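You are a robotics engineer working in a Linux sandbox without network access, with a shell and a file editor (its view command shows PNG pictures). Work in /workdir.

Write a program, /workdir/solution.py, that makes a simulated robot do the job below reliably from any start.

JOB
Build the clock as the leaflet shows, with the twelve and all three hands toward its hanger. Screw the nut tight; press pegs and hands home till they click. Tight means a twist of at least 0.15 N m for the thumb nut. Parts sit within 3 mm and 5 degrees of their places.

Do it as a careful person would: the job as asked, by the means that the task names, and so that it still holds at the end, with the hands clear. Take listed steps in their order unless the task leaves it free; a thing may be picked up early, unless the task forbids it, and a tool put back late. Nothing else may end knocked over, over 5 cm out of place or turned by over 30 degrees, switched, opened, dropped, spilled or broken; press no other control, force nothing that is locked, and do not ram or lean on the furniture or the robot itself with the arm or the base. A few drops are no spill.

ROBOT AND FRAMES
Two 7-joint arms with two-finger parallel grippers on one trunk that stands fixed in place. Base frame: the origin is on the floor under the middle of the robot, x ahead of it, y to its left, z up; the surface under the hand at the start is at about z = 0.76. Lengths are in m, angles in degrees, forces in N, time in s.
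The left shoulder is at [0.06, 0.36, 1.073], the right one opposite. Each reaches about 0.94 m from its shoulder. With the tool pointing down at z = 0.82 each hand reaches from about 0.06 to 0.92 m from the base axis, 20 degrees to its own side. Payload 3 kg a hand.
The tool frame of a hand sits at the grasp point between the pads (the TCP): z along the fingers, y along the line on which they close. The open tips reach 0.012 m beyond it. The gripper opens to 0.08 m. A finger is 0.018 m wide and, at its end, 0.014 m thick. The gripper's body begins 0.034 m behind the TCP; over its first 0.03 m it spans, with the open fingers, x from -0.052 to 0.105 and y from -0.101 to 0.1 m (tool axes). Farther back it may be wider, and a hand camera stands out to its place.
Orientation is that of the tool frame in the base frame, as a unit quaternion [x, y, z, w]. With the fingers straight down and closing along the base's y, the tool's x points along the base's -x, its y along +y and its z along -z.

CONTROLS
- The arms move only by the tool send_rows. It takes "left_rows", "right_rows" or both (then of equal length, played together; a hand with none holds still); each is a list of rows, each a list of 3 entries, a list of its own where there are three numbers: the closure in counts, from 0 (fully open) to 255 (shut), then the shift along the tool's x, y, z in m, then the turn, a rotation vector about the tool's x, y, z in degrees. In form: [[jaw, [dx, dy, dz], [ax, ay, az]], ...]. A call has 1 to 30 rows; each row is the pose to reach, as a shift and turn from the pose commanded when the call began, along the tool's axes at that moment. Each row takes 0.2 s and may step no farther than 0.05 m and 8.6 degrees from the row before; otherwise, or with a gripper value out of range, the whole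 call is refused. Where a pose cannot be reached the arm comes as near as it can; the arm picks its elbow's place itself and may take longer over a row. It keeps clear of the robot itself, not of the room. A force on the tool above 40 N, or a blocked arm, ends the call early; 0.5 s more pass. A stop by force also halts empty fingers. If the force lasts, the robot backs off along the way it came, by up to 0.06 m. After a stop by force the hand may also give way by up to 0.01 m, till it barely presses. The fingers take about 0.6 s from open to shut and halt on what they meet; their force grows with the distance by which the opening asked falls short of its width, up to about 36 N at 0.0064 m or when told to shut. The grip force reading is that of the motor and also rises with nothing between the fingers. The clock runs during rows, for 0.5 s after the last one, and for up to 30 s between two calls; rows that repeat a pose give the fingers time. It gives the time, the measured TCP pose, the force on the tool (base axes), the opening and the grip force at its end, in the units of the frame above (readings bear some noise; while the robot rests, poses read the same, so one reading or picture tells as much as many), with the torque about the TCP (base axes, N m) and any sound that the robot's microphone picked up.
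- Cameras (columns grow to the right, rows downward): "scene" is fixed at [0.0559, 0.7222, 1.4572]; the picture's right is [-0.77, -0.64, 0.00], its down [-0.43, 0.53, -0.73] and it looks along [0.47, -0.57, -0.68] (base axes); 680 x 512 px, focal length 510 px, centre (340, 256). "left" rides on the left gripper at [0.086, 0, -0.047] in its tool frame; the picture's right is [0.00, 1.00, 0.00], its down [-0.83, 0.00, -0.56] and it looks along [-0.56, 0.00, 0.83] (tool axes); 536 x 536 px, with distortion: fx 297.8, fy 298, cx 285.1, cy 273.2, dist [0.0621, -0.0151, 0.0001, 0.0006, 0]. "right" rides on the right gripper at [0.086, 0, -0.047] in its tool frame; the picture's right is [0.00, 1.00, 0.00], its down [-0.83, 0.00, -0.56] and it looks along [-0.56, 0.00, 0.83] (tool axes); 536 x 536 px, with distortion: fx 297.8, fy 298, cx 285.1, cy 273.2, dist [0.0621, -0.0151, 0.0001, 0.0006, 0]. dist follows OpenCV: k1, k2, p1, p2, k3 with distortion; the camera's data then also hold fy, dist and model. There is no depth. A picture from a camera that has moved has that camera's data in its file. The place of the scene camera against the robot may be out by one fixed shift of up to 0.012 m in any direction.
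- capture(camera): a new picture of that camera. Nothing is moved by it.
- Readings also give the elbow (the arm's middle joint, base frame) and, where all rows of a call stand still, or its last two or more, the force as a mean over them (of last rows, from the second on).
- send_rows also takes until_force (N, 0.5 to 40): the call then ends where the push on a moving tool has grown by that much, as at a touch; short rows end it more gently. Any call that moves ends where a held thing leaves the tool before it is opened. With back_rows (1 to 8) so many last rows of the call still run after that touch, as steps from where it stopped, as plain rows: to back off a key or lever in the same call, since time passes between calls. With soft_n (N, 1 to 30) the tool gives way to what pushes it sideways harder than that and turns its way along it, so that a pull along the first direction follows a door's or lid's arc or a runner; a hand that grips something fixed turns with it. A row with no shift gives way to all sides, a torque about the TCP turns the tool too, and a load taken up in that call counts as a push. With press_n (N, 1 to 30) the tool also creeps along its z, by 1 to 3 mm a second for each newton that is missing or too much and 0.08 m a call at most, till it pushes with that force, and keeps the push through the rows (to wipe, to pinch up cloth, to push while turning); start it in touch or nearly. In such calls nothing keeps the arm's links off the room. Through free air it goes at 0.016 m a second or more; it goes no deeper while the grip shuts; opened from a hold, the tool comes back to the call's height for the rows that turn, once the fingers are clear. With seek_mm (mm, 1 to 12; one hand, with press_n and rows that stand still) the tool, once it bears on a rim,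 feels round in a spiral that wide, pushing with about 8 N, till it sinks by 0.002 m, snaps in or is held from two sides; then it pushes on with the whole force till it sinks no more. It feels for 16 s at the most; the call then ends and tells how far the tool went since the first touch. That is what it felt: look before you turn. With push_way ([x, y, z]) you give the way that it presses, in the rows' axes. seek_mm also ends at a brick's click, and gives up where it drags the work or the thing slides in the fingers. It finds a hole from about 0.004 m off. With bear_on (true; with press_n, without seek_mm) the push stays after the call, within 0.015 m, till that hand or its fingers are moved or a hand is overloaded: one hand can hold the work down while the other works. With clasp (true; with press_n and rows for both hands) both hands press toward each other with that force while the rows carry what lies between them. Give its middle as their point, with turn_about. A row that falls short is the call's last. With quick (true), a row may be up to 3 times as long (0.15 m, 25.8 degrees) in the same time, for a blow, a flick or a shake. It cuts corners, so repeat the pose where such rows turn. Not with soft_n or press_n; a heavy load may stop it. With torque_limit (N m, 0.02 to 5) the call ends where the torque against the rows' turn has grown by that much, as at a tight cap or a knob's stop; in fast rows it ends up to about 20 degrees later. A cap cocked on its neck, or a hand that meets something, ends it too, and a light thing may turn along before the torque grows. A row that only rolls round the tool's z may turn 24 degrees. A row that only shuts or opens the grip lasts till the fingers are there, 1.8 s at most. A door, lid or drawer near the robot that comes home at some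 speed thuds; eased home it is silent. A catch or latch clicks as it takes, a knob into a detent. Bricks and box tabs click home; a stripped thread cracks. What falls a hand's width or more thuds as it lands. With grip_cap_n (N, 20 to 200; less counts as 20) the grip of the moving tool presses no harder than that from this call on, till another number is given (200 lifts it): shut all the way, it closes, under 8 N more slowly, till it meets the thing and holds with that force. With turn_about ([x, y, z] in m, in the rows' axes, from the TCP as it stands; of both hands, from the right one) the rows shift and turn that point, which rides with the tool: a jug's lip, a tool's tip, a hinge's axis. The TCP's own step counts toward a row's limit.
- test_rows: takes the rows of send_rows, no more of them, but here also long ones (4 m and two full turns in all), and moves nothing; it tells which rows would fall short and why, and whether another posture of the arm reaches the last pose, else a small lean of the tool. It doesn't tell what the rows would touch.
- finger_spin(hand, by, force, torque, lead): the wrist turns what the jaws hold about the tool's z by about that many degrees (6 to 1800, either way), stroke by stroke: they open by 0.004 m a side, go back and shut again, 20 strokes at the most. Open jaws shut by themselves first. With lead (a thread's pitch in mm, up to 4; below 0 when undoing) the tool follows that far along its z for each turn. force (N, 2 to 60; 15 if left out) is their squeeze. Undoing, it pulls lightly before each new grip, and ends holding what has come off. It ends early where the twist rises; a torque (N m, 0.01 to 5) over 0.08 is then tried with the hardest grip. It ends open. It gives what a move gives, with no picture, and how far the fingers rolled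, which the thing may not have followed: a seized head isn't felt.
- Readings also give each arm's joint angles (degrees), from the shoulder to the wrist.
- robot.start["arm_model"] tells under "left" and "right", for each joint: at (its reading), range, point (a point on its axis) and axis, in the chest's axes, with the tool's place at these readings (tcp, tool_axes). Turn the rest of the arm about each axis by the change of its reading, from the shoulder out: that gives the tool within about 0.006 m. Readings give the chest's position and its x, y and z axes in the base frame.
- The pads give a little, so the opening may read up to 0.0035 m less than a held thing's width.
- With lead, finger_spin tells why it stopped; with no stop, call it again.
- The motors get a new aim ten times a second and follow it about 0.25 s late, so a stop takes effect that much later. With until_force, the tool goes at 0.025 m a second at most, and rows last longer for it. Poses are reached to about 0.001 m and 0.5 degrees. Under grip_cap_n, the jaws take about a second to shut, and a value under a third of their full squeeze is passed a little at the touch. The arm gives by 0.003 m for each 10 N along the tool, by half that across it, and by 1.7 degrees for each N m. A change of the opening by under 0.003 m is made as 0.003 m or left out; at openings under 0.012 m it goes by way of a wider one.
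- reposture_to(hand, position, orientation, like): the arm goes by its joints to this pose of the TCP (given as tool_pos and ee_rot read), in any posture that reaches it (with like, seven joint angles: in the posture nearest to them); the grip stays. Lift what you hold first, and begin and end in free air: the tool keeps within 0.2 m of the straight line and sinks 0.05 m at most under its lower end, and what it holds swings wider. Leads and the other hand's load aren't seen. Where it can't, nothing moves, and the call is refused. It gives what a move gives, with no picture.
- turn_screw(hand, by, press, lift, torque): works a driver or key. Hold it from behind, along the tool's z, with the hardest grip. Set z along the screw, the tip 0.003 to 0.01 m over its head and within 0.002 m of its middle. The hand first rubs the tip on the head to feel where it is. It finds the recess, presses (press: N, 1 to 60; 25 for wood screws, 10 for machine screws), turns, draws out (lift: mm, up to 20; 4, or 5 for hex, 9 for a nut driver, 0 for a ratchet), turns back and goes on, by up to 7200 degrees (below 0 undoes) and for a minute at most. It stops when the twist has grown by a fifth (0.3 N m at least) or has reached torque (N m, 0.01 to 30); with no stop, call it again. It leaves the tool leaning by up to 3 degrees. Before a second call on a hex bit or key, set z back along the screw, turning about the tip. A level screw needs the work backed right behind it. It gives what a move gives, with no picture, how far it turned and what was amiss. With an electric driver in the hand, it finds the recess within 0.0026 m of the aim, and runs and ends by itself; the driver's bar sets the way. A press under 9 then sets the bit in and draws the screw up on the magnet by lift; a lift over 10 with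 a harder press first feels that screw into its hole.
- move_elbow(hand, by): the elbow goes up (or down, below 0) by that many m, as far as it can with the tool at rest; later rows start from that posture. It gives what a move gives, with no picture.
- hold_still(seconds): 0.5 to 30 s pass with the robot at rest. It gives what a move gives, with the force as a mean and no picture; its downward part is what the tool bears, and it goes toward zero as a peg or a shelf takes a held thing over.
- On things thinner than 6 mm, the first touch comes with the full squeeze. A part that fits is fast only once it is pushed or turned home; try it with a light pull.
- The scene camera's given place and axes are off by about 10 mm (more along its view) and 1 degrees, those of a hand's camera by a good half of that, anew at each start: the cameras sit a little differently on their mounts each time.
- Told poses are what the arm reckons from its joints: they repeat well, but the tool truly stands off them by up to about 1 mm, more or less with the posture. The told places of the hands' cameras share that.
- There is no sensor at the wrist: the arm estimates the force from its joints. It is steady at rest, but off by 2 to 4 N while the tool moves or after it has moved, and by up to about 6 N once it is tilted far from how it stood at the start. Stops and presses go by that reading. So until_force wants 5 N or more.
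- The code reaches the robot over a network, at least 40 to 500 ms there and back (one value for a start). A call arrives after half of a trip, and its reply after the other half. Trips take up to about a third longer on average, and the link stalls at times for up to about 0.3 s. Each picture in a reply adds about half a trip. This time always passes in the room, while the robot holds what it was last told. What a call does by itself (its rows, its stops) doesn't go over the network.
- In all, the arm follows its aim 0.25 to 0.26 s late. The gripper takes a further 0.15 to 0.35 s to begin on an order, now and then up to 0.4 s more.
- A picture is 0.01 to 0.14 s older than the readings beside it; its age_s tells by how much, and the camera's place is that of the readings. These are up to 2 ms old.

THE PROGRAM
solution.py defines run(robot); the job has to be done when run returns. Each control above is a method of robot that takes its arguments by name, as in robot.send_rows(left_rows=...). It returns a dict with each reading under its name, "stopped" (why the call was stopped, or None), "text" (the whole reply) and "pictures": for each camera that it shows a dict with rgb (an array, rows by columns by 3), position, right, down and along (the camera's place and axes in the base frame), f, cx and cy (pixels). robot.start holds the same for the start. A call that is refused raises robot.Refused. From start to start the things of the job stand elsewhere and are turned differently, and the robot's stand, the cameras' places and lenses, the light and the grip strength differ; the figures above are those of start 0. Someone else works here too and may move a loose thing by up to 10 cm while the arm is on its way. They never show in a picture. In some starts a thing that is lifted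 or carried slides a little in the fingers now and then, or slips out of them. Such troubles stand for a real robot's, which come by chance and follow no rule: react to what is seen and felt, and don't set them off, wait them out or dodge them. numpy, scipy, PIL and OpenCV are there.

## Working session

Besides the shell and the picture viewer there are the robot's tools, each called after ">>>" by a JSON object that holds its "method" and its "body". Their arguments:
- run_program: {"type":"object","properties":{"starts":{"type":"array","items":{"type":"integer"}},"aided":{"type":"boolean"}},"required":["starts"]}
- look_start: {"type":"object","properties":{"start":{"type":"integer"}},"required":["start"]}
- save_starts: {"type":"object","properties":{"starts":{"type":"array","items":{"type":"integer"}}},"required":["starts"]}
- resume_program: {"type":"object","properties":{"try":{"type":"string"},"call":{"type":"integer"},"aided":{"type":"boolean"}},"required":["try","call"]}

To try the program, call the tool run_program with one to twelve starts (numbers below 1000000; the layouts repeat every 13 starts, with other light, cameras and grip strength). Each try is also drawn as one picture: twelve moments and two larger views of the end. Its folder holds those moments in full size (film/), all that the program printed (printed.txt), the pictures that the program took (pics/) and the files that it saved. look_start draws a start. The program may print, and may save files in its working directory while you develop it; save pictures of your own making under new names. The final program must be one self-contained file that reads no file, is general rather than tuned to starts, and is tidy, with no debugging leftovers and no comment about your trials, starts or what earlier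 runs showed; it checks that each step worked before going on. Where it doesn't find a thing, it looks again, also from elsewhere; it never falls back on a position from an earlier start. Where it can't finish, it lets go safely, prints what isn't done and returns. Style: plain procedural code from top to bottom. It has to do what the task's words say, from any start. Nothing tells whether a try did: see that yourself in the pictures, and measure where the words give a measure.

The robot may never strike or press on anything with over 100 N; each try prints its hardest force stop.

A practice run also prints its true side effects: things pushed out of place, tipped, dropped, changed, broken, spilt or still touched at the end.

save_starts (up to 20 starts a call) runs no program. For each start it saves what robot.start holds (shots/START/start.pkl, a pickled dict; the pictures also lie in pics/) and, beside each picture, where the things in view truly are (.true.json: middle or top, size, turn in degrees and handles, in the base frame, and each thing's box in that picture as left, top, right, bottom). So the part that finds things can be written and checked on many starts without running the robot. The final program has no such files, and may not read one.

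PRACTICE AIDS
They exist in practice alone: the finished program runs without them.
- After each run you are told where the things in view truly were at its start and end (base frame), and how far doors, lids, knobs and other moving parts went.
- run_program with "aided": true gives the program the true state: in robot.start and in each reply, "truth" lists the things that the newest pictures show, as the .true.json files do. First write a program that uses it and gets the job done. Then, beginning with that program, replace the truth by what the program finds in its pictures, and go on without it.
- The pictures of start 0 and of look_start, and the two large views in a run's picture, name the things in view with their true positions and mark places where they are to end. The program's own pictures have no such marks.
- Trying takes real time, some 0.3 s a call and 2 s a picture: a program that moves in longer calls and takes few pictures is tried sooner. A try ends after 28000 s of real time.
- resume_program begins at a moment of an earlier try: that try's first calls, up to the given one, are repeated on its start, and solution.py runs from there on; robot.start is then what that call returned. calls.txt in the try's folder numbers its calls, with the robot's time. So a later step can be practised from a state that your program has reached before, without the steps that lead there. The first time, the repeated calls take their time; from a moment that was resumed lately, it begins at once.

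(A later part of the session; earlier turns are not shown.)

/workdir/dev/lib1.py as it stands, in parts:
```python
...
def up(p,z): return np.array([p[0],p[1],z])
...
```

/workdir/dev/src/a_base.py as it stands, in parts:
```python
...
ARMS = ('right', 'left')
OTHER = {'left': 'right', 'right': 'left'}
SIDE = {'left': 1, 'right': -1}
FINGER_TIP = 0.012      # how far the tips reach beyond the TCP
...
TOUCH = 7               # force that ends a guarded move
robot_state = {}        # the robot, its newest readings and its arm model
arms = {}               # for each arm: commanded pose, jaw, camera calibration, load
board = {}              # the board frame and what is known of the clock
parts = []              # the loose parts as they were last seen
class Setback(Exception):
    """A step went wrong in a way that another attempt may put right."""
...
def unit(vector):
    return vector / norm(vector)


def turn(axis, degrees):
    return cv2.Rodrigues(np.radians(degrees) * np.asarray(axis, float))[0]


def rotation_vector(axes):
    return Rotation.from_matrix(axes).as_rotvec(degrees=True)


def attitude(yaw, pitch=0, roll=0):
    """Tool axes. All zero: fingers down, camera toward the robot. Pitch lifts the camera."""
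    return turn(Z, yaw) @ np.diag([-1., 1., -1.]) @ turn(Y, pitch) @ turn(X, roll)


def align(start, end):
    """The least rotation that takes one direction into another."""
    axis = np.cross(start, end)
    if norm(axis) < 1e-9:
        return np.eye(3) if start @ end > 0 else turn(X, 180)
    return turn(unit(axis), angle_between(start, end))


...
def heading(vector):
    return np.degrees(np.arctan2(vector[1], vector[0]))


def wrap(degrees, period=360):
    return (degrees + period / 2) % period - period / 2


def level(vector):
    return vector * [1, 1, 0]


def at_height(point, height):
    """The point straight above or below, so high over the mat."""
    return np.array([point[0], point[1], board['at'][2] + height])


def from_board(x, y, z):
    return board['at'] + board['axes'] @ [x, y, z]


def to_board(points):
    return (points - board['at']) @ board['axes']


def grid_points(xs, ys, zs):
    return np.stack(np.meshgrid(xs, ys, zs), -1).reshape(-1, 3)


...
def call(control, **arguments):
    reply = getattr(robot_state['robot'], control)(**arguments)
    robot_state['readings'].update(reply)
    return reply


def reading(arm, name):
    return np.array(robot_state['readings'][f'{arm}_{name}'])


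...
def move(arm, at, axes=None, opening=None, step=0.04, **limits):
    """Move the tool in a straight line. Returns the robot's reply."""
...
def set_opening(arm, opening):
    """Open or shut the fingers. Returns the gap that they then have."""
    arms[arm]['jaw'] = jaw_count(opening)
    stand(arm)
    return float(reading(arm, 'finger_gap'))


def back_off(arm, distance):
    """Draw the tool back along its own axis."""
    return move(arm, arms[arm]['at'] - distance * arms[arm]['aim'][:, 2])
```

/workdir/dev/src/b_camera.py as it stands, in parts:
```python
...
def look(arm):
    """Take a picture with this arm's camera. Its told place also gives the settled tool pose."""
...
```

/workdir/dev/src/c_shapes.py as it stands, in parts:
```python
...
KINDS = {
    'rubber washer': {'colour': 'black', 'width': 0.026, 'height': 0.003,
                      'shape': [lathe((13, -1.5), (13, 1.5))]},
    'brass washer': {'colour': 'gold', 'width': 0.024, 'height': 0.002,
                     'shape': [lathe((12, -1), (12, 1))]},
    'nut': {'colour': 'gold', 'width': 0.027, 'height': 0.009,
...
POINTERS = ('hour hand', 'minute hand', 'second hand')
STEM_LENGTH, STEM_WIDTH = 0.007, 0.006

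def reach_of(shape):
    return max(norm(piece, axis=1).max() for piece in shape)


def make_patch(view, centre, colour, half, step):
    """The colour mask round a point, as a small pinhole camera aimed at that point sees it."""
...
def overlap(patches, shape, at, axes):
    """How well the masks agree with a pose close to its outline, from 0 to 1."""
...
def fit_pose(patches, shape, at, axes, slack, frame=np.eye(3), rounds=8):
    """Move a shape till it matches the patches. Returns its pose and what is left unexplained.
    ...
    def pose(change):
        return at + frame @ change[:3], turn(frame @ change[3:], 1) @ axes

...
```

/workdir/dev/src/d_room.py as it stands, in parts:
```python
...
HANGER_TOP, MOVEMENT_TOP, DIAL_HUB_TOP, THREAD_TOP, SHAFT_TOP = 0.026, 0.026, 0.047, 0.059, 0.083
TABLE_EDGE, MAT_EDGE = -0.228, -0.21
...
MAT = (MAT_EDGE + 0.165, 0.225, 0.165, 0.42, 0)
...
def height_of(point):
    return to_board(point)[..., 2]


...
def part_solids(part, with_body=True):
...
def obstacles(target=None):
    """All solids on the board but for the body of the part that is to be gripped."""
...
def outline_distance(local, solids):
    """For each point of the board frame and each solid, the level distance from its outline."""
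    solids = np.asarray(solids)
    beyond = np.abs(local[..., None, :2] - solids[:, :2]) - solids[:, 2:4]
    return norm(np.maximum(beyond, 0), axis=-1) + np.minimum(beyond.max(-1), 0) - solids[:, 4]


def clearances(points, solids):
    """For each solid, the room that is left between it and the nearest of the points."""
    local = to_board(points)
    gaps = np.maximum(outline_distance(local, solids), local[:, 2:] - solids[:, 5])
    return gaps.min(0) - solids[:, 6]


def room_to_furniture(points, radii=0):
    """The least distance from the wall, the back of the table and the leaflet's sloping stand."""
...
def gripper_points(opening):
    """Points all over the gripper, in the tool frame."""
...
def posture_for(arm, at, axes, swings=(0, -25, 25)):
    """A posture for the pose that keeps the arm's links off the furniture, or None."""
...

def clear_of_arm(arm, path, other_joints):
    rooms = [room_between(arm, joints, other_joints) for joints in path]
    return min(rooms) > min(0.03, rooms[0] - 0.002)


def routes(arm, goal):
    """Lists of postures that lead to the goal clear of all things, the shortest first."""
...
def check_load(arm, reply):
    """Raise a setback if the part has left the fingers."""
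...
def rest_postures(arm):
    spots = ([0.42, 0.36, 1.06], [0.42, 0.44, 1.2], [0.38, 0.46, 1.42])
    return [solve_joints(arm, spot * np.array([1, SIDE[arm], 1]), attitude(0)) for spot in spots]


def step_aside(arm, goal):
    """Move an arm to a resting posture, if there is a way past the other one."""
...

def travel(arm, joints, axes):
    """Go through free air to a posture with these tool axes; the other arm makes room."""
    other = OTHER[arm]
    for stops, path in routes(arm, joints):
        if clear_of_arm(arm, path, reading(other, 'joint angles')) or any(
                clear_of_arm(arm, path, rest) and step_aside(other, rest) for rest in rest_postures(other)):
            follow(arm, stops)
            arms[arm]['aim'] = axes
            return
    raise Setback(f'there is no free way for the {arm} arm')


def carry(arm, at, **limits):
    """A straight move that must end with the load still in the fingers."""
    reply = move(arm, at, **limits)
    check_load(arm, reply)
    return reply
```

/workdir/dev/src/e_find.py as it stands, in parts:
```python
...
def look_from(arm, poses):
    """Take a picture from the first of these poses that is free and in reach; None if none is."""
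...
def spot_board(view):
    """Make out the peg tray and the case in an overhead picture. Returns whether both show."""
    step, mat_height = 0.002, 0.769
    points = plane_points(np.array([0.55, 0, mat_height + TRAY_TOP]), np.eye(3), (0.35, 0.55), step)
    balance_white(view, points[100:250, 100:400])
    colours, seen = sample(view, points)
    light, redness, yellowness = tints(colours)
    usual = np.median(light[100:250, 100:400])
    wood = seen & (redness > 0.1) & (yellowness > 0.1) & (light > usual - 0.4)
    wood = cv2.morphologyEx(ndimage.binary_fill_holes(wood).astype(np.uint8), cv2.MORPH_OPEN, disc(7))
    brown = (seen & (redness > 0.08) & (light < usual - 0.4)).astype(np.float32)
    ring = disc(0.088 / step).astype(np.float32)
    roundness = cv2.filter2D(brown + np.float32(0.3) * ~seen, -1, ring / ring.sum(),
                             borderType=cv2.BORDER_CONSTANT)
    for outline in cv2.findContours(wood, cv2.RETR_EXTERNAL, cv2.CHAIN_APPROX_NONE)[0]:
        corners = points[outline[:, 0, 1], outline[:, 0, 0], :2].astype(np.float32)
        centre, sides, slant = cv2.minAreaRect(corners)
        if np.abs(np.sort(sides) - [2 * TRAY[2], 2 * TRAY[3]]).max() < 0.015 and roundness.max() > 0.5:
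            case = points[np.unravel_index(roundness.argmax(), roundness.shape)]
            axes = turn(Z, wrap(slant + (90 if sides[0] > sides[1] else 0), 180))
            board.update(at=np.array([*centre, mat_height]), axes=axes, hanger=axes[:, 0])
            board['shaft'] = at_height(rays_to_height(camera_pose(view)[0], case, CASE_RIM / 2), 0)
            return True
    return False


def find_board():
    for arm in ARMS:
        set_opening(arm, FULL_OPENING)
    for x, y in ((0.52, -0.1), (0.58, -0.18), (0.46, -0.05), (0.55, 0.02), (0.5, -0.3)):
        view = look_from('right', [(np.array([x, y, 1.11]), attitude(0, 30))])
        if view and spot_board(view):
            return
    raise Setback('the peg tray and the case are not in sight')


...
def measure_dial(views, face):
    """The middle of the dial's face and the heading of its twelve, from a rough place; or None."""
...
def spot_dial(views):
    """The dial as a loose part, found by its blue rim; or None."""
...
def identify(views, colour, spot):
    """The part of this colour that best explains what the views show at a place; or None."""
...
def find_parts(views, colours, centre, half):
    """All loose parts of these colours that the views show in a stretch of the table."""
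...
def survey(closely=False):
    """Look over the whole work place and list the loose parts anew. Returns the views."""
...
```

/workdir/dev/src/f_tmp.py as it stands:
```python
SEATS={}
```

View /tmp/m.png

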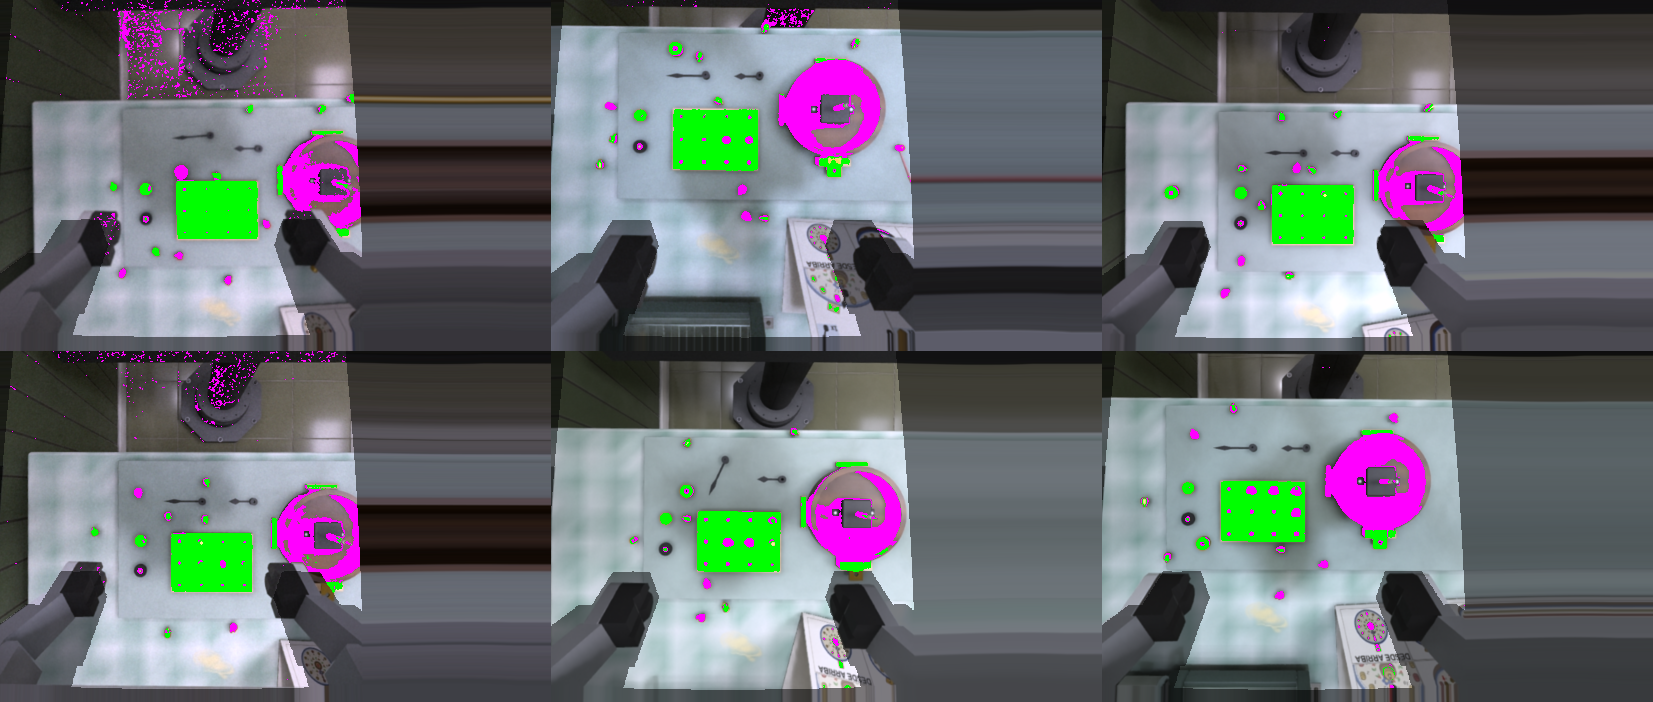

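```bash
cd /workdir/dev/src; rm f_tmp.py; python - <<'E'
s=open('e_find.py').read()
s=s.replace("usual = np.median(light[100:250, 100:400])","usual = np.median(light[100:250, 100:400][seen[100:250, 100:400]])")
s=s.replace("brown = (seen & (redness > 0.08) & (light < usual - 0.4)).astype(np.float32)","brown = (seen & (redness > 0.1) & (light < usual - 0.15)).astype(np.float32)")
s=s.replace("((0.52, -0.1), (0.58, -0.18), (0.46, -0.05), (0.55, 0.02), (0.5, -0.3))","((0.52, -0.06), (0.58, -0.15), (0.46, -0.1), (0.52, 0.04), (0.5, -0.3))")
open('e_find.py','w').write(s)
s=open('c_shapes.py').read()
s=s.replace("STEM_LENGTH, STEM_WIDTH = 0.007, 0.006","""STEM_WIDTH, PEG_LENGTH = 0.006, 0.019
# How high over the mat the middle of each part sits on the shaft.
SEATS = {'rubber washer': 0.0275, 'dial': 0.042, 'brass washer': 0.048, 'nut': 0.053,
         'hour hand': 0.063, 'minute hand': 0.073, 'second hand': 0.083}""")
open('c_shapes.py','w').write(s)
E
cat > f_grip.py <<'E'


# ---------------------------------------------------------------- choosing a grip

def grips_from_above(part):
    """Grips on a part that stands or lies flat, as (cost, use, axes, point held, width, depths)."""
    name, axis = part['kind'], part['axes'][:, 2]
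    kind = KINDS[name]
    square = align(-Z, -np.sign(axis[2]) * axis)
    depths = {'dial': (0.011, 0.012), 'rubber washer': (0.008, 0.0095, 0.0113),
              'brass washer': (0.009, 0.0105, 0.0118)}.get(name, (0.009, 0.0105, 0.012, 0.0135))
    for count in range(24):
        yaw, ready, cost = 15 * count, axis[2] > np.cos(np.radians(9)), 0
        if name in POINTERS:
            # A hub is eight-sided and lies still in the fingers only by its flats.
            from_blade = 22.5 + yaw
            yaw, ready = heading(part['axes'][:, 0]) + from_blade, ready and count % 3 == 0
            cost = 2 * (abs(wrap(from_blade, 180)) > 45) + 0.5 * (abs(wrap(from_blade)) < 90)
        for pitch in (0, 20, -15, 35):
            yield (cost + abs(pitch) / 15, 'fit' if ready and pitch == 0 else 'shift',
                   square @ attitude(yaw, pitch), part['at'], kind['width'], depths)


def grips_from_the_side(part):
    """Grips on a part whose axis lies level, in the same form."""
    kind, at, axis = KINDS[part['kind']], part['at'], part['axes'][:, 2]
    peg = 'peg' in part['kind']
    for yaw in (heading(axis), heading(axis) + 180):
        for pitch in (0, -12, 10, 25):
            for roll in (0, -12, 12, -22, 22):
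                cost, axes = abs(pitch) / 15 + abs(roll) / 10, attitude(yaw, pitch, roll)
                if peg:
                    # The other hand can take the head if it points away from the camera.
                    lean = np.degrees(np.arctan2(-axis @ axes[:, 2], -axis @ axes[:, 0]))
                    yield (cost, 'hand over' if -16 < lean < 13 else 'shift', axes, at - 0.016 * axis,
                           STEM_WIDTH, (0.0065, 0.008, 0.0095, 0.0105))
                if part['kind'] not in POINTERS:
                    yield cost + 0.5, 'shift', axes, at, kind['width'], (0.0065, 0.008, 0.0095, 0.0105)
            ends = (at - 0.0035 * axis, PEG_LENGTH, (0.0065, 0.009, 0.0115)) if peg else (
                at, kind['height'], (0.0065, 0.009, 0.012, 0.0145))
            yield (abs(pitch) / 15 + peg, 'shift', attitude(yaw + 90, pitch), *ends)


def grip_options(part, shift_only):
    """Every grip on a part, the least awkward first."""
    options = []
    styles = grips_from_above(part) if abs(part['axes'][2, 2]) > 0.75 else grips_from_the_side(part)
    for cost, use, axes, point, width, depths in styles:
        centred = width == STEM_WIDTH or part['kind'] == 'dial'
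        for aside in (0,) if centred else (0, -0.0035, 0.0035, -0.006, 0.006):
            purpose = 'shift' if aside or shift_only else use
            for depth in depths:
                for spare, squeeze in ((0.008, 0), (0.005, 1)):
                    options.append({
                        'cost': (cost + 6 * (purpose == 'shift') + 300 * abs(aside)
                                 + 400 * (depth - depths[0]) + squeeze),
                        'use': purpose, 'axes': axes, 'at': point - axes @ [aside, 0, depth],
                        'width': width, 'opening': width + spare})
    return sorted(options, key=lambda option: option['cost'])


def crowding(at, axes, opening, solids):
    """A cost for how close the gripper comes to other things on its way to this pose."""
    points = gripper_points(opening) @ axes.T + at
    if axes[2, 2] > -0.99:
        points = np.r_[points, points - 0.012 * axes[:, 2], points - 0.03 * axes[:, 2]]
    room, furniture = clearances(points, solids), room_to_furniture(points)
    if room.min() < -0.002 or furniture < -0.02:
        return np.inf
    beside = solids[:, 5] > height_of(points).min()
    return (5000 * max(0, -room.min()) + 500 * max(0, 0.003 - room[beside].min(initial=1))
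            + 120 * max(0, 0.025 - furniture))


def solids_near(at, target=None):
    solids = obstacles(target)
    return solids[outline_distance(to_board(at), solids) < 0.14]


def effort(arm, joints):
    """A cost for a posture: far from the present one, stretched out, or near a joint's end."""
    low, high = np.transpose(robot_state['model'][arm]['range'])
    spare = np.minimum(joints - low, high - joints).min()
    return (np.abs(joints - reading(arm, 'joint angles')).max() / 150 + max(0, 15 - spare) / 10
            + max(0, 120 - joints[3]) / 40 + abs(joints[2]) / 25)


def hold_of(part, grip):
    """How the part will lie in the tool frame once the pads have squared it."""
    at, axes = grip['axes'].T @ (part['at'] - grip['at']), grip['axes'].T @ part['axes']
    axis = axes[:, 2]
    if abs(axis[1]) > 0.7:
        squared = align(axis, np.sign(axis[1]) * Y)
    else:
        squared, at = align(axis, unit(axis * [1, 0, 1])), at * [1, 0, 1]
    lying = align(part['axes'][:, 2], np.sign(part['axes'][2, 2]) * Z if abs(part['axes'][2, 2]) > 0.75
                  else unit(level(part['axes'][:, 2])))
    return {'kind': part['kind'], 'at': at, 'axes': squared @ axes, 'width': grip['width'],
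            'resting': lying @ grip['axes']}


def plan_grip(part, goal, shift_only=False):
    """The best grip of either arm on a part that is to end at `goal`."""
    solids = solids_near(part['at'], part)
    best, postures = {'cost': np.inf}, {}
    for option in grip_options(part, shift_only):
        if option['cost'] >= best['cost']:
            break
        at, axes = option['at'], option['axes']
        cost = option['cost'] + crowding(at, axes, option['opening'], solids)
        cost += sum(2.5 for old in board['failed grips'] if alike(option, old, 0.006, 10))
        for arm in ARMS if cost < best['cost'] else ():
            key = (arm, axes.tobytes(), option['use'])
            if key not in postures:
                postures[key] = posture_for(arm, at, axes)
                if (postures[key] is None or posture_for(arm, at - 0.05 * axes[:, 2], axes) is None
                        or option['use'] == 'fit' and not plan_placing(arm, hold_of(part, option), goal)):
                    postures[key] = None
            if postures[key] is not None and cost + effort(arm, postures[key]) < best['cost']:
                best = {**option, 'arm': arm, 'cost': cost + effort(arm, postures[key])}
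    if 'arm' not in best:
        raise Setback(f'the {part["kind"]} cannot be gripped where it lies')
    return best


def alike(first, second, distance, degrees):
    return (norm(first['at'] - second['at']) < distance
            and norm(rotation_vector(first['axes'] @ second['axes'].T)) < degrees)


def holding_axes(load, yaw):
    """Tool axes that hold the load level, for a hand or the dial with its x at this heading."""
    axes = align(attitude(0) @ load['axes'][:, 2], Z) @ attitude(0)
    directed = load['kind'] in POINTERS or load['kind'] == 'dial'
    return turn(Z, yaw - directed * heading(axes @ load['axes'][:, 0])) @ axes


def plan_placing(arm, load, goal):
    """Tool axes and a posture that hold the load over its place; None if there are none."""
    name = load['kind']
    directed = name in POINTERS or name == 'dial'
    solids = solids_near(goal)
    hover = goal + 0.04 * Z if 'peg' in name else at_height(goal, SHAFT_TOP + 0.025)
    plans = []
    for yaw in [heading(board['hanger'])] if directed else range(0, 360, 15):
        axes = holding_axes(load, yaw)
        cost = crowding(goal - axes @ load['at'], axes, 0.024, solids) if 'peg' in name else 0
        plans.append((cost, axes))
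    best = (np.inf, None, None)
    for cost, axes in sorted(plans, key=lambda plan: plan[0]):
        joints = posture_for(arm, hover - axes @ load['at'], axes) if cost < best[0] else None
        if joints is not None:
            cost += effort(arm, joints) + (abs(joints[6] + 45) / 40 if name == 'nut' else 0)
            best = min(best, (cost, axes, joints), key=lambda plan: plan[0])
    return best[1:] if best[0] < np.inf else None


# ---------------------------------------------------------------- picking up and putting down

def forget(part):
    parts[:] = [other for other in parts if other is not part]


def look_again(part, views):
    """Bring a part and its neighbours up to date. Views from before it moved are dropped."""
    if part['kind'] == 'dial':
        newest = spot_dial(views[-1:])
        if newest and norm(newest['at'] - part['at']) > 0.004:
            del views[:-1]
        found = measure_dial(views[::-1], (newest or part)['at'] - 0.005 * Z)
        if not found:
            raise Setback('the dial is not where it was')
        part.update(at=found[0] + 0.005 * Z, axes=turn(Z, found[1]))
        return
    colour = KINDS[part['kind']]['colour']
    others = [other for other in parts if other is not part and other['kind'] != 'dial']
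    for half in (0.025, 0.13):
        found = [each for each in find_parts(views[-1:], [colour], part['at'], half)
                 if all(norm(each['at'] - other['at']) > 0.009 for other in others)]
        if found:
            break
    else:
        forget(part)
        raise Setback(f'the {part["kind"]} is not where it was')
    newest = min(found, key=lambda each: norm(each['at'] - part['at']))
    if norm(newest['at'] - part['at']) > 0.008:
        del views[:-1]
    part.update(len(views) > 1 and identify(views, colour, newest['at']) or newest)
    for other in others:
        if norm(other['at'] - part['at']) < 0.05 and other['kind'] not in POINTERS:
            again = identify(views, KINDS[other['kind']]['colour'], other['at'])
            if again and again['kind'] == other['kind'] and norm(again['at'] - other['at']) < 0.007:
                other.update(again)


def approach(part, goal, shift_only):
    """Look at a part from far and near over its grip, till the plan holds. Returns the grip."""
    name, views = part['kind'], []
    grip = plan_grip(part, goal, shift_only)
    for _ in range(5):
        arm, at, axes = grip['arm'], grip['at'], grip['axes']
        views[:] = [view for view in views if view['arm'] == arm]
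        far = look_from(arm, [(at - axes @ [aside, 0, back], axes)
                              for aside, back in ((0.06, 0.09), (0.03, 0.11), (0, 0.09), (0, 0.05))])
        if not far:
            raise Setback(f'there is no room to look at the {name}')
        views.append(far)
        for near in (False, True):
            if near:
                raised = grip['at'] - 0.07 * grip['axes'][:, 2]
                if norm(level(raised - arms[arm]['at'])) > 0.01:
                    move(arm, raised, grip['axes'], grip['opening'] + 0.012, step=0.03)
                move(arm, grip['at'] - 0.035 * grip['axes'][:, 2], grip['axes'], grip['opening'], until_force=12)
                views.append(look(arm))
            look_again(part, views)
            if part['kind'] != name:
                raise Setback(f'what looked like the {name} is a {part["kind"]}')
            before, grip = grip, plan_grip(part, goal, shift_only)
            if grip['arm'] != arm or not alike(grip, before, 0.012 if near else 0.03, 12 if near else 32):
                break
        else:
            return grip
        if near:
            back_off(arm, 0.04)
    raise Setback(f'the {name} does not keep its place')


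def pick_up(part, goal, shift_only=False):
    """Grip a loose part and lift it. Returns the arm and what the grip is good for."""
    grip = approach(part, goal, shift_only)
    arm, at, axes = grip['arm'], grip['at'], grip['axes']
    move(arm, at - 0.02 * axes[:, 2], axes, grip['opening'], step=0.01)
    stopped = move(arm, at, step=0.005, until_force=TOUCH)['stopped']
    short = (at - arms[arm]['at']) @ axes[:, 2]
    if stopped and short > 0.002 or abs(set_opening(arm, 0) + 0.0012 - grip['width']) > 0.0028:
        board['failed grips'].append(grip)
        set_opening(arm, grip['opening'])
        raise Setback(f'the fingers did not close on the {part["kind"]}')
    arms[arm]['load'] = hold_of(part, {**grip, 'at': arms[arm]['at']})
    forget(part)
    carry(arm, arms[arm]['at'] - 0.04 * axes[:, 2], step=0.02)
    return arm, grip['use']


def see_load(view):
    """Measure how the part lies in the fingers; it may have slid."""
    load = arms[view['arm']]['load']
    kind = KINDS[load['kind']]
    at, axes = view['at'] + view['axes'] @ load['at'], view['axes'] @ load['axes']
    pointer = load['kind'] in POINTERS
    patches = [make_patch(view, at, kind['colour'], reach_of(kind['shape']) * (0.8 if pointer else 1) + 0.008, 0.0005)]
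    at, axes, _ = fit_pose(patches, kind['shape'], at, axes, [0.0005, 0.0003, 0.001, 0, 2, 5 * pointer], view['axes'])
    if overlap(patches, kind['shape'], at, axes) > 0.6:
        load.update(at=view['axes'].T @ (at - view['at']), axes=view['axes'].T @ axes)


def free_spots(near, room):
    """Places on the mat with this much room round them, the nearest first."""
    local = grid_points(np.arange(MAT_EDGE + 0.055, 0.09, 0.015), np.arange(-0.16, 0.6, 0.015), [0])
    local = local[outline_distance(local, obstacles()[2:]).min(1) > room]
    spots = local @ board['axes'].T + board['at']
    return spots[np.argsort(norm(spots - near, axis=1))]


def put_down(arm):
    """Lay the load on a free piece of the mat, the way up that suits the next grip."""
    load = arms[arm]['load']
    name, shape = load['kind'], KINDS[load['kind']]['shape']
    rise = (load['resting'] @ load['axes'])[2, 2]
    topple = rise < -0.75 if 'peg' in name else abs(rise) < 0.75
    opening = 0.045 if topple else load['width'] + 0.01
    outline = np.concatenate(shape) @ load['axes'].T + load['at']
    solids = obstacles()
    room = 0.1 if name == 'dial' else 0.06 if topple else 0.04
    for spot in free_spots(arms[arm]['at'], room)[::3][:25]:
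        plans = []
        for spin in range(0, 360, 30):
            axes = turn(Z, spin) @ load['resting']
            lowest = min((outline @ axes[2]).min(), (gripper_points(opening) @ axes[2]).min() - 0.0005)
            at = spot - level(axes @ load['at']) - lowest * Z
            placed = {'kind': name, 'at': at + axes @ load['at'], 'axes': axes @ load['axes']}
            feet = np.array(part_solids(placed))[:, :2]
            if (outline_distance(feet, solids[2:]).min() < 0.015 or outline_distance(feet, [MAT]).max() > -0.015
                    or crowding(at + 0.001 * Z, axes, opening, solids) > 1):
                continue
            joints = posture_for(arm, at + 0.04 * Z, axes)
            if joints is not None and posture_for(arm, spot + 0.02 * Z, attitude(0)) is not None:
                stem_away = 'peg' in name and -placed['axes'][:, 2] @ board['axes'][:, 0] > -0.3
                plans.append((effort(arm, joints) + 2 * stem_away, at, axes, joints, placed))
        if plans:
            break
    else:
        raise Setback(f'there is no free place for the {name}')
    _, at, axes, joints, placed = min(plans, key=lambda plan: plan[0])
    travel(arm, joints, axes)
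    carry(arm, at + 0.012 * Z, step=0.02)
    carry(arm, at - 0.0005 * Z, step=0.004, until_force=TOUCH)
    let_go(arm, opening)
    if topple:
        placed['at'] = tip_over(arm, placed)
    move(arm, arms[arm]['at'] + 0.05 * Z)
    parts.append(placed)


def let_go(arm, opening):
    arms[arm]['load'] = None
    set_opening(arm, opening)


def tip_over(arm, part):
    """Push over a part that stands on its rim or on its head. Returns about where it lands."""
    kind, axis, closing = KINDS[part['kind']], part['axes'][:, 2], unit(level(arms[arm]['aim'][:, 1]))
    if 'peg' in part['kind']:
        way, height, half = -np.sign(closing @ board['axes'][:, 0] + 1e-6) * closing, 0.015, STEM_WIDTH / 2
    else:
        way, height, half = -unit(level(axis)), max(kind['height'] + 0.0015, kind['width'] / 2), kind['height'] / 2
    start = at_height(part['at'], height + FINGER_TIP)
    move(arm, start, align(arms[arm]['aim'][:, 2], -Z) @ arms[arm]['aim'])
    move(arm, start + way * (0.0225 - half + 0.75 * kind['width']), step=0.004, until_force=TOUCH)
    return at_height(part['at'] + way * 0.85 * kind['width'], kind['height'] / 2)


def hand_over(giver):
    """Pass a peg that is held by its stem to the other hand, which takes it by the head."""
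    taker, load = OTHER[giver], arms[giver]['load']
    lean = np.degrees(np.arctan2(-load['axes'][2, 2], -load['axes'][0, 2]))
    yaw = heading(board['axes'][:, 0]) - 90 * SIDE[giver]
    meeting, axes = from_board(0, -0.035, 0.1), attitude(yaw, -45 + lean / 2)

    def taking_pose(at, axes):
        along, closing = -axes @ load['axes'][:, 2], -axes[:, 1]
        closing = unit(closing - along * (closing @ along))
        return at + axes @ load['at'] - 0.009 * along, np.c_[np.cross(closing, along), closing, along]

    at, taker_axes = taking_pose(meeting, axes)
    postures = [posture_for(arm, spot, way, (-20, 0, -40)) for arm, spot, way in
                ((giver, meeting, axes), (taker, at - 0.085 * taker_axes[:, 2], taker_axes))]
    if any(joints is None for joints in postures):
        raise Setback('the hands cannot meet over the tray')
    travel(giver, postures[0], axes)
    travel(taker, postures[1], taker_axes, company=True)
    see_load(look(giver))
    at, taker_axes = taking_pose(arms[giver]['at'], arms[giver]['axes'])
    move(taker, at - 0.04 * taker_axes[:, 2], taker_axes, 0.026)
    look(taker)
    move(taker, at - 0.025 * taker_axes[:, 2])
    blocked = move(taker, at, step=0.005, until_force=TOUCH)['stopped']
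    if blocked or abs(set_opening(taker, 0) + 0.0012 - KINDS[load['kind']]['width']) > 0.0025:
        set_opening(taker, 0.026)
        check_load(giver, back_off(taker, 0.07))
        raise Setback(f'the {taker} hand could not take the {load["kind"]}')
    let_go(giver, 0.02)
    arms[taker]['load'] = {'kind': load['kind'], 'at': np.array([0, 0, 0.009]), 'axes': attitude(0),
                           'width': KINDS[load['kind']]['width'], 'resting': attitude(0)}
    carry(taker, at - 0.07 * taker_axes[:, 2], step=0.025)
    return taker


def fetch(name, goal):
    """Get a part of this kind into the fingers, the right way up. Returns the arm."""
    for _ in range(5):
        for closely in (False, True):
            if not any(part['kind'] == name for part in parts):
                survey(closely)
        choices = [part for part in parts if part['kind'] == name]
        if not choices:
            raise Setback(f'no {name} is in sight')
        arm, use = pick_up(max(choices, key=lambda part: handiness(part)), goal)
        if use == 'fit':
            return arm
        if use == 'hand over':
            return hand_over(arm)
        put_down(arm)
    raise Setback(f'the {name} does not come to lie the right way up')


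def handiness(part):
    """Higher for a part that stands upright, lies free and has not been fumbled."""
    others = [norm(other['at'] - part['at']) for other in parts if other is not part]
    fumbles = sum(norm(grip['at'] - part['at']) < 0.03 for grip in board['failed grips'])
    return (part['axes'][2, 2] > 0.9) + 10 * min([0.05] + others) + part.get('quality', 2) - fumbles
E
python - <<'E'
s=open('d_room.py').read()
s=s.replace('''def travel(arm, joints, axes):
    """Go through free air to a posture with these tool axes; the other arm makes room."""
    other = OTHER[arm]
    for stops, path in routes(arm, joints):
        if clear_of_arm(arm, path, reading(other, 'joint angles')) or any(
                clear_of_arm(arm, path, rest) and step_aside(other, rest) for rest in rest_postures(other)):
''','''def travel(arm, joints, axes, company=False):
    """Go through free air to a posture. The other arm makes room, unless its company is wanted."""
    other = OTHER[arm]
    for stops, path in routes(arm, joints):
        if clear_of_arm(arm, path, reading(other, 'joint angles'), 0.01 if company else 0.03) or any(
                clear_of_arm(arm, path, rest) and step_aside(other, rest)
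                for rest in ([] if company else rest_postures(other))):
''').replace('''def clear_of_arm(arm, path, other_joints):''','''def clear_of_arm(arm, path, other_joints, wanted=0.03):''').replace("min(0.03, rooms[0] - 0.002)","min(wanted, rooms[0] - 0.002)")
open('d_room.py','w').write(s)
s=open('a_base.py').read()
s=s.replace('''    robot_state['readings'].update(reply)
    return reply
''','''    robot_state['readings'].update(reply)
    robot_state['clicks'] += any(word in line for line in reply['text'].splitlines()
                                 if line.startswith('heard') for word in ('snap', 'click'))
    return reply
''')
open('a_base.py','w').write(s)
E
cd /workdir; grep -h -o "heard[^']*" runs/*/printed.txt | sort | uniq -c; grep -h -B1 -A1 "heard" runs/017_start13/printed.txt | head -8 | cut -c1-700; grep -h "torque asked\|rolled" runs/013_start13/printed.txt | cut -c1-600|tail -3
```

```text
      4 heard: snap
[('hour hand', [0.443, 0.097, 0.834], -98.0, 3)]
{'press_n': 14} 280.9 [0.4229, 0.0995, 0.8426] F [-0.1, -1.5, 12.3] gap 0.0133 ['heard: snap']
[('hour hand', [0.443, 0.097, 0.833], -98.0, 3)]
spin t 255.9 [0.4219, 0.0993, 0.8333] F [0.4, -0.8, 0.2] T [0.2, 0.03, -0.05] gap 0.0403 0.0 stop the twist at the wrist rose to the torque asked for q [48.8, 27.4, 3.0, 118.9, -3.3, 34.7, 15.1]
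['fingers rolled: 856.0', 'strokes: 7', 'stopped: the twist at the wrist rose to the torque asked for']
```

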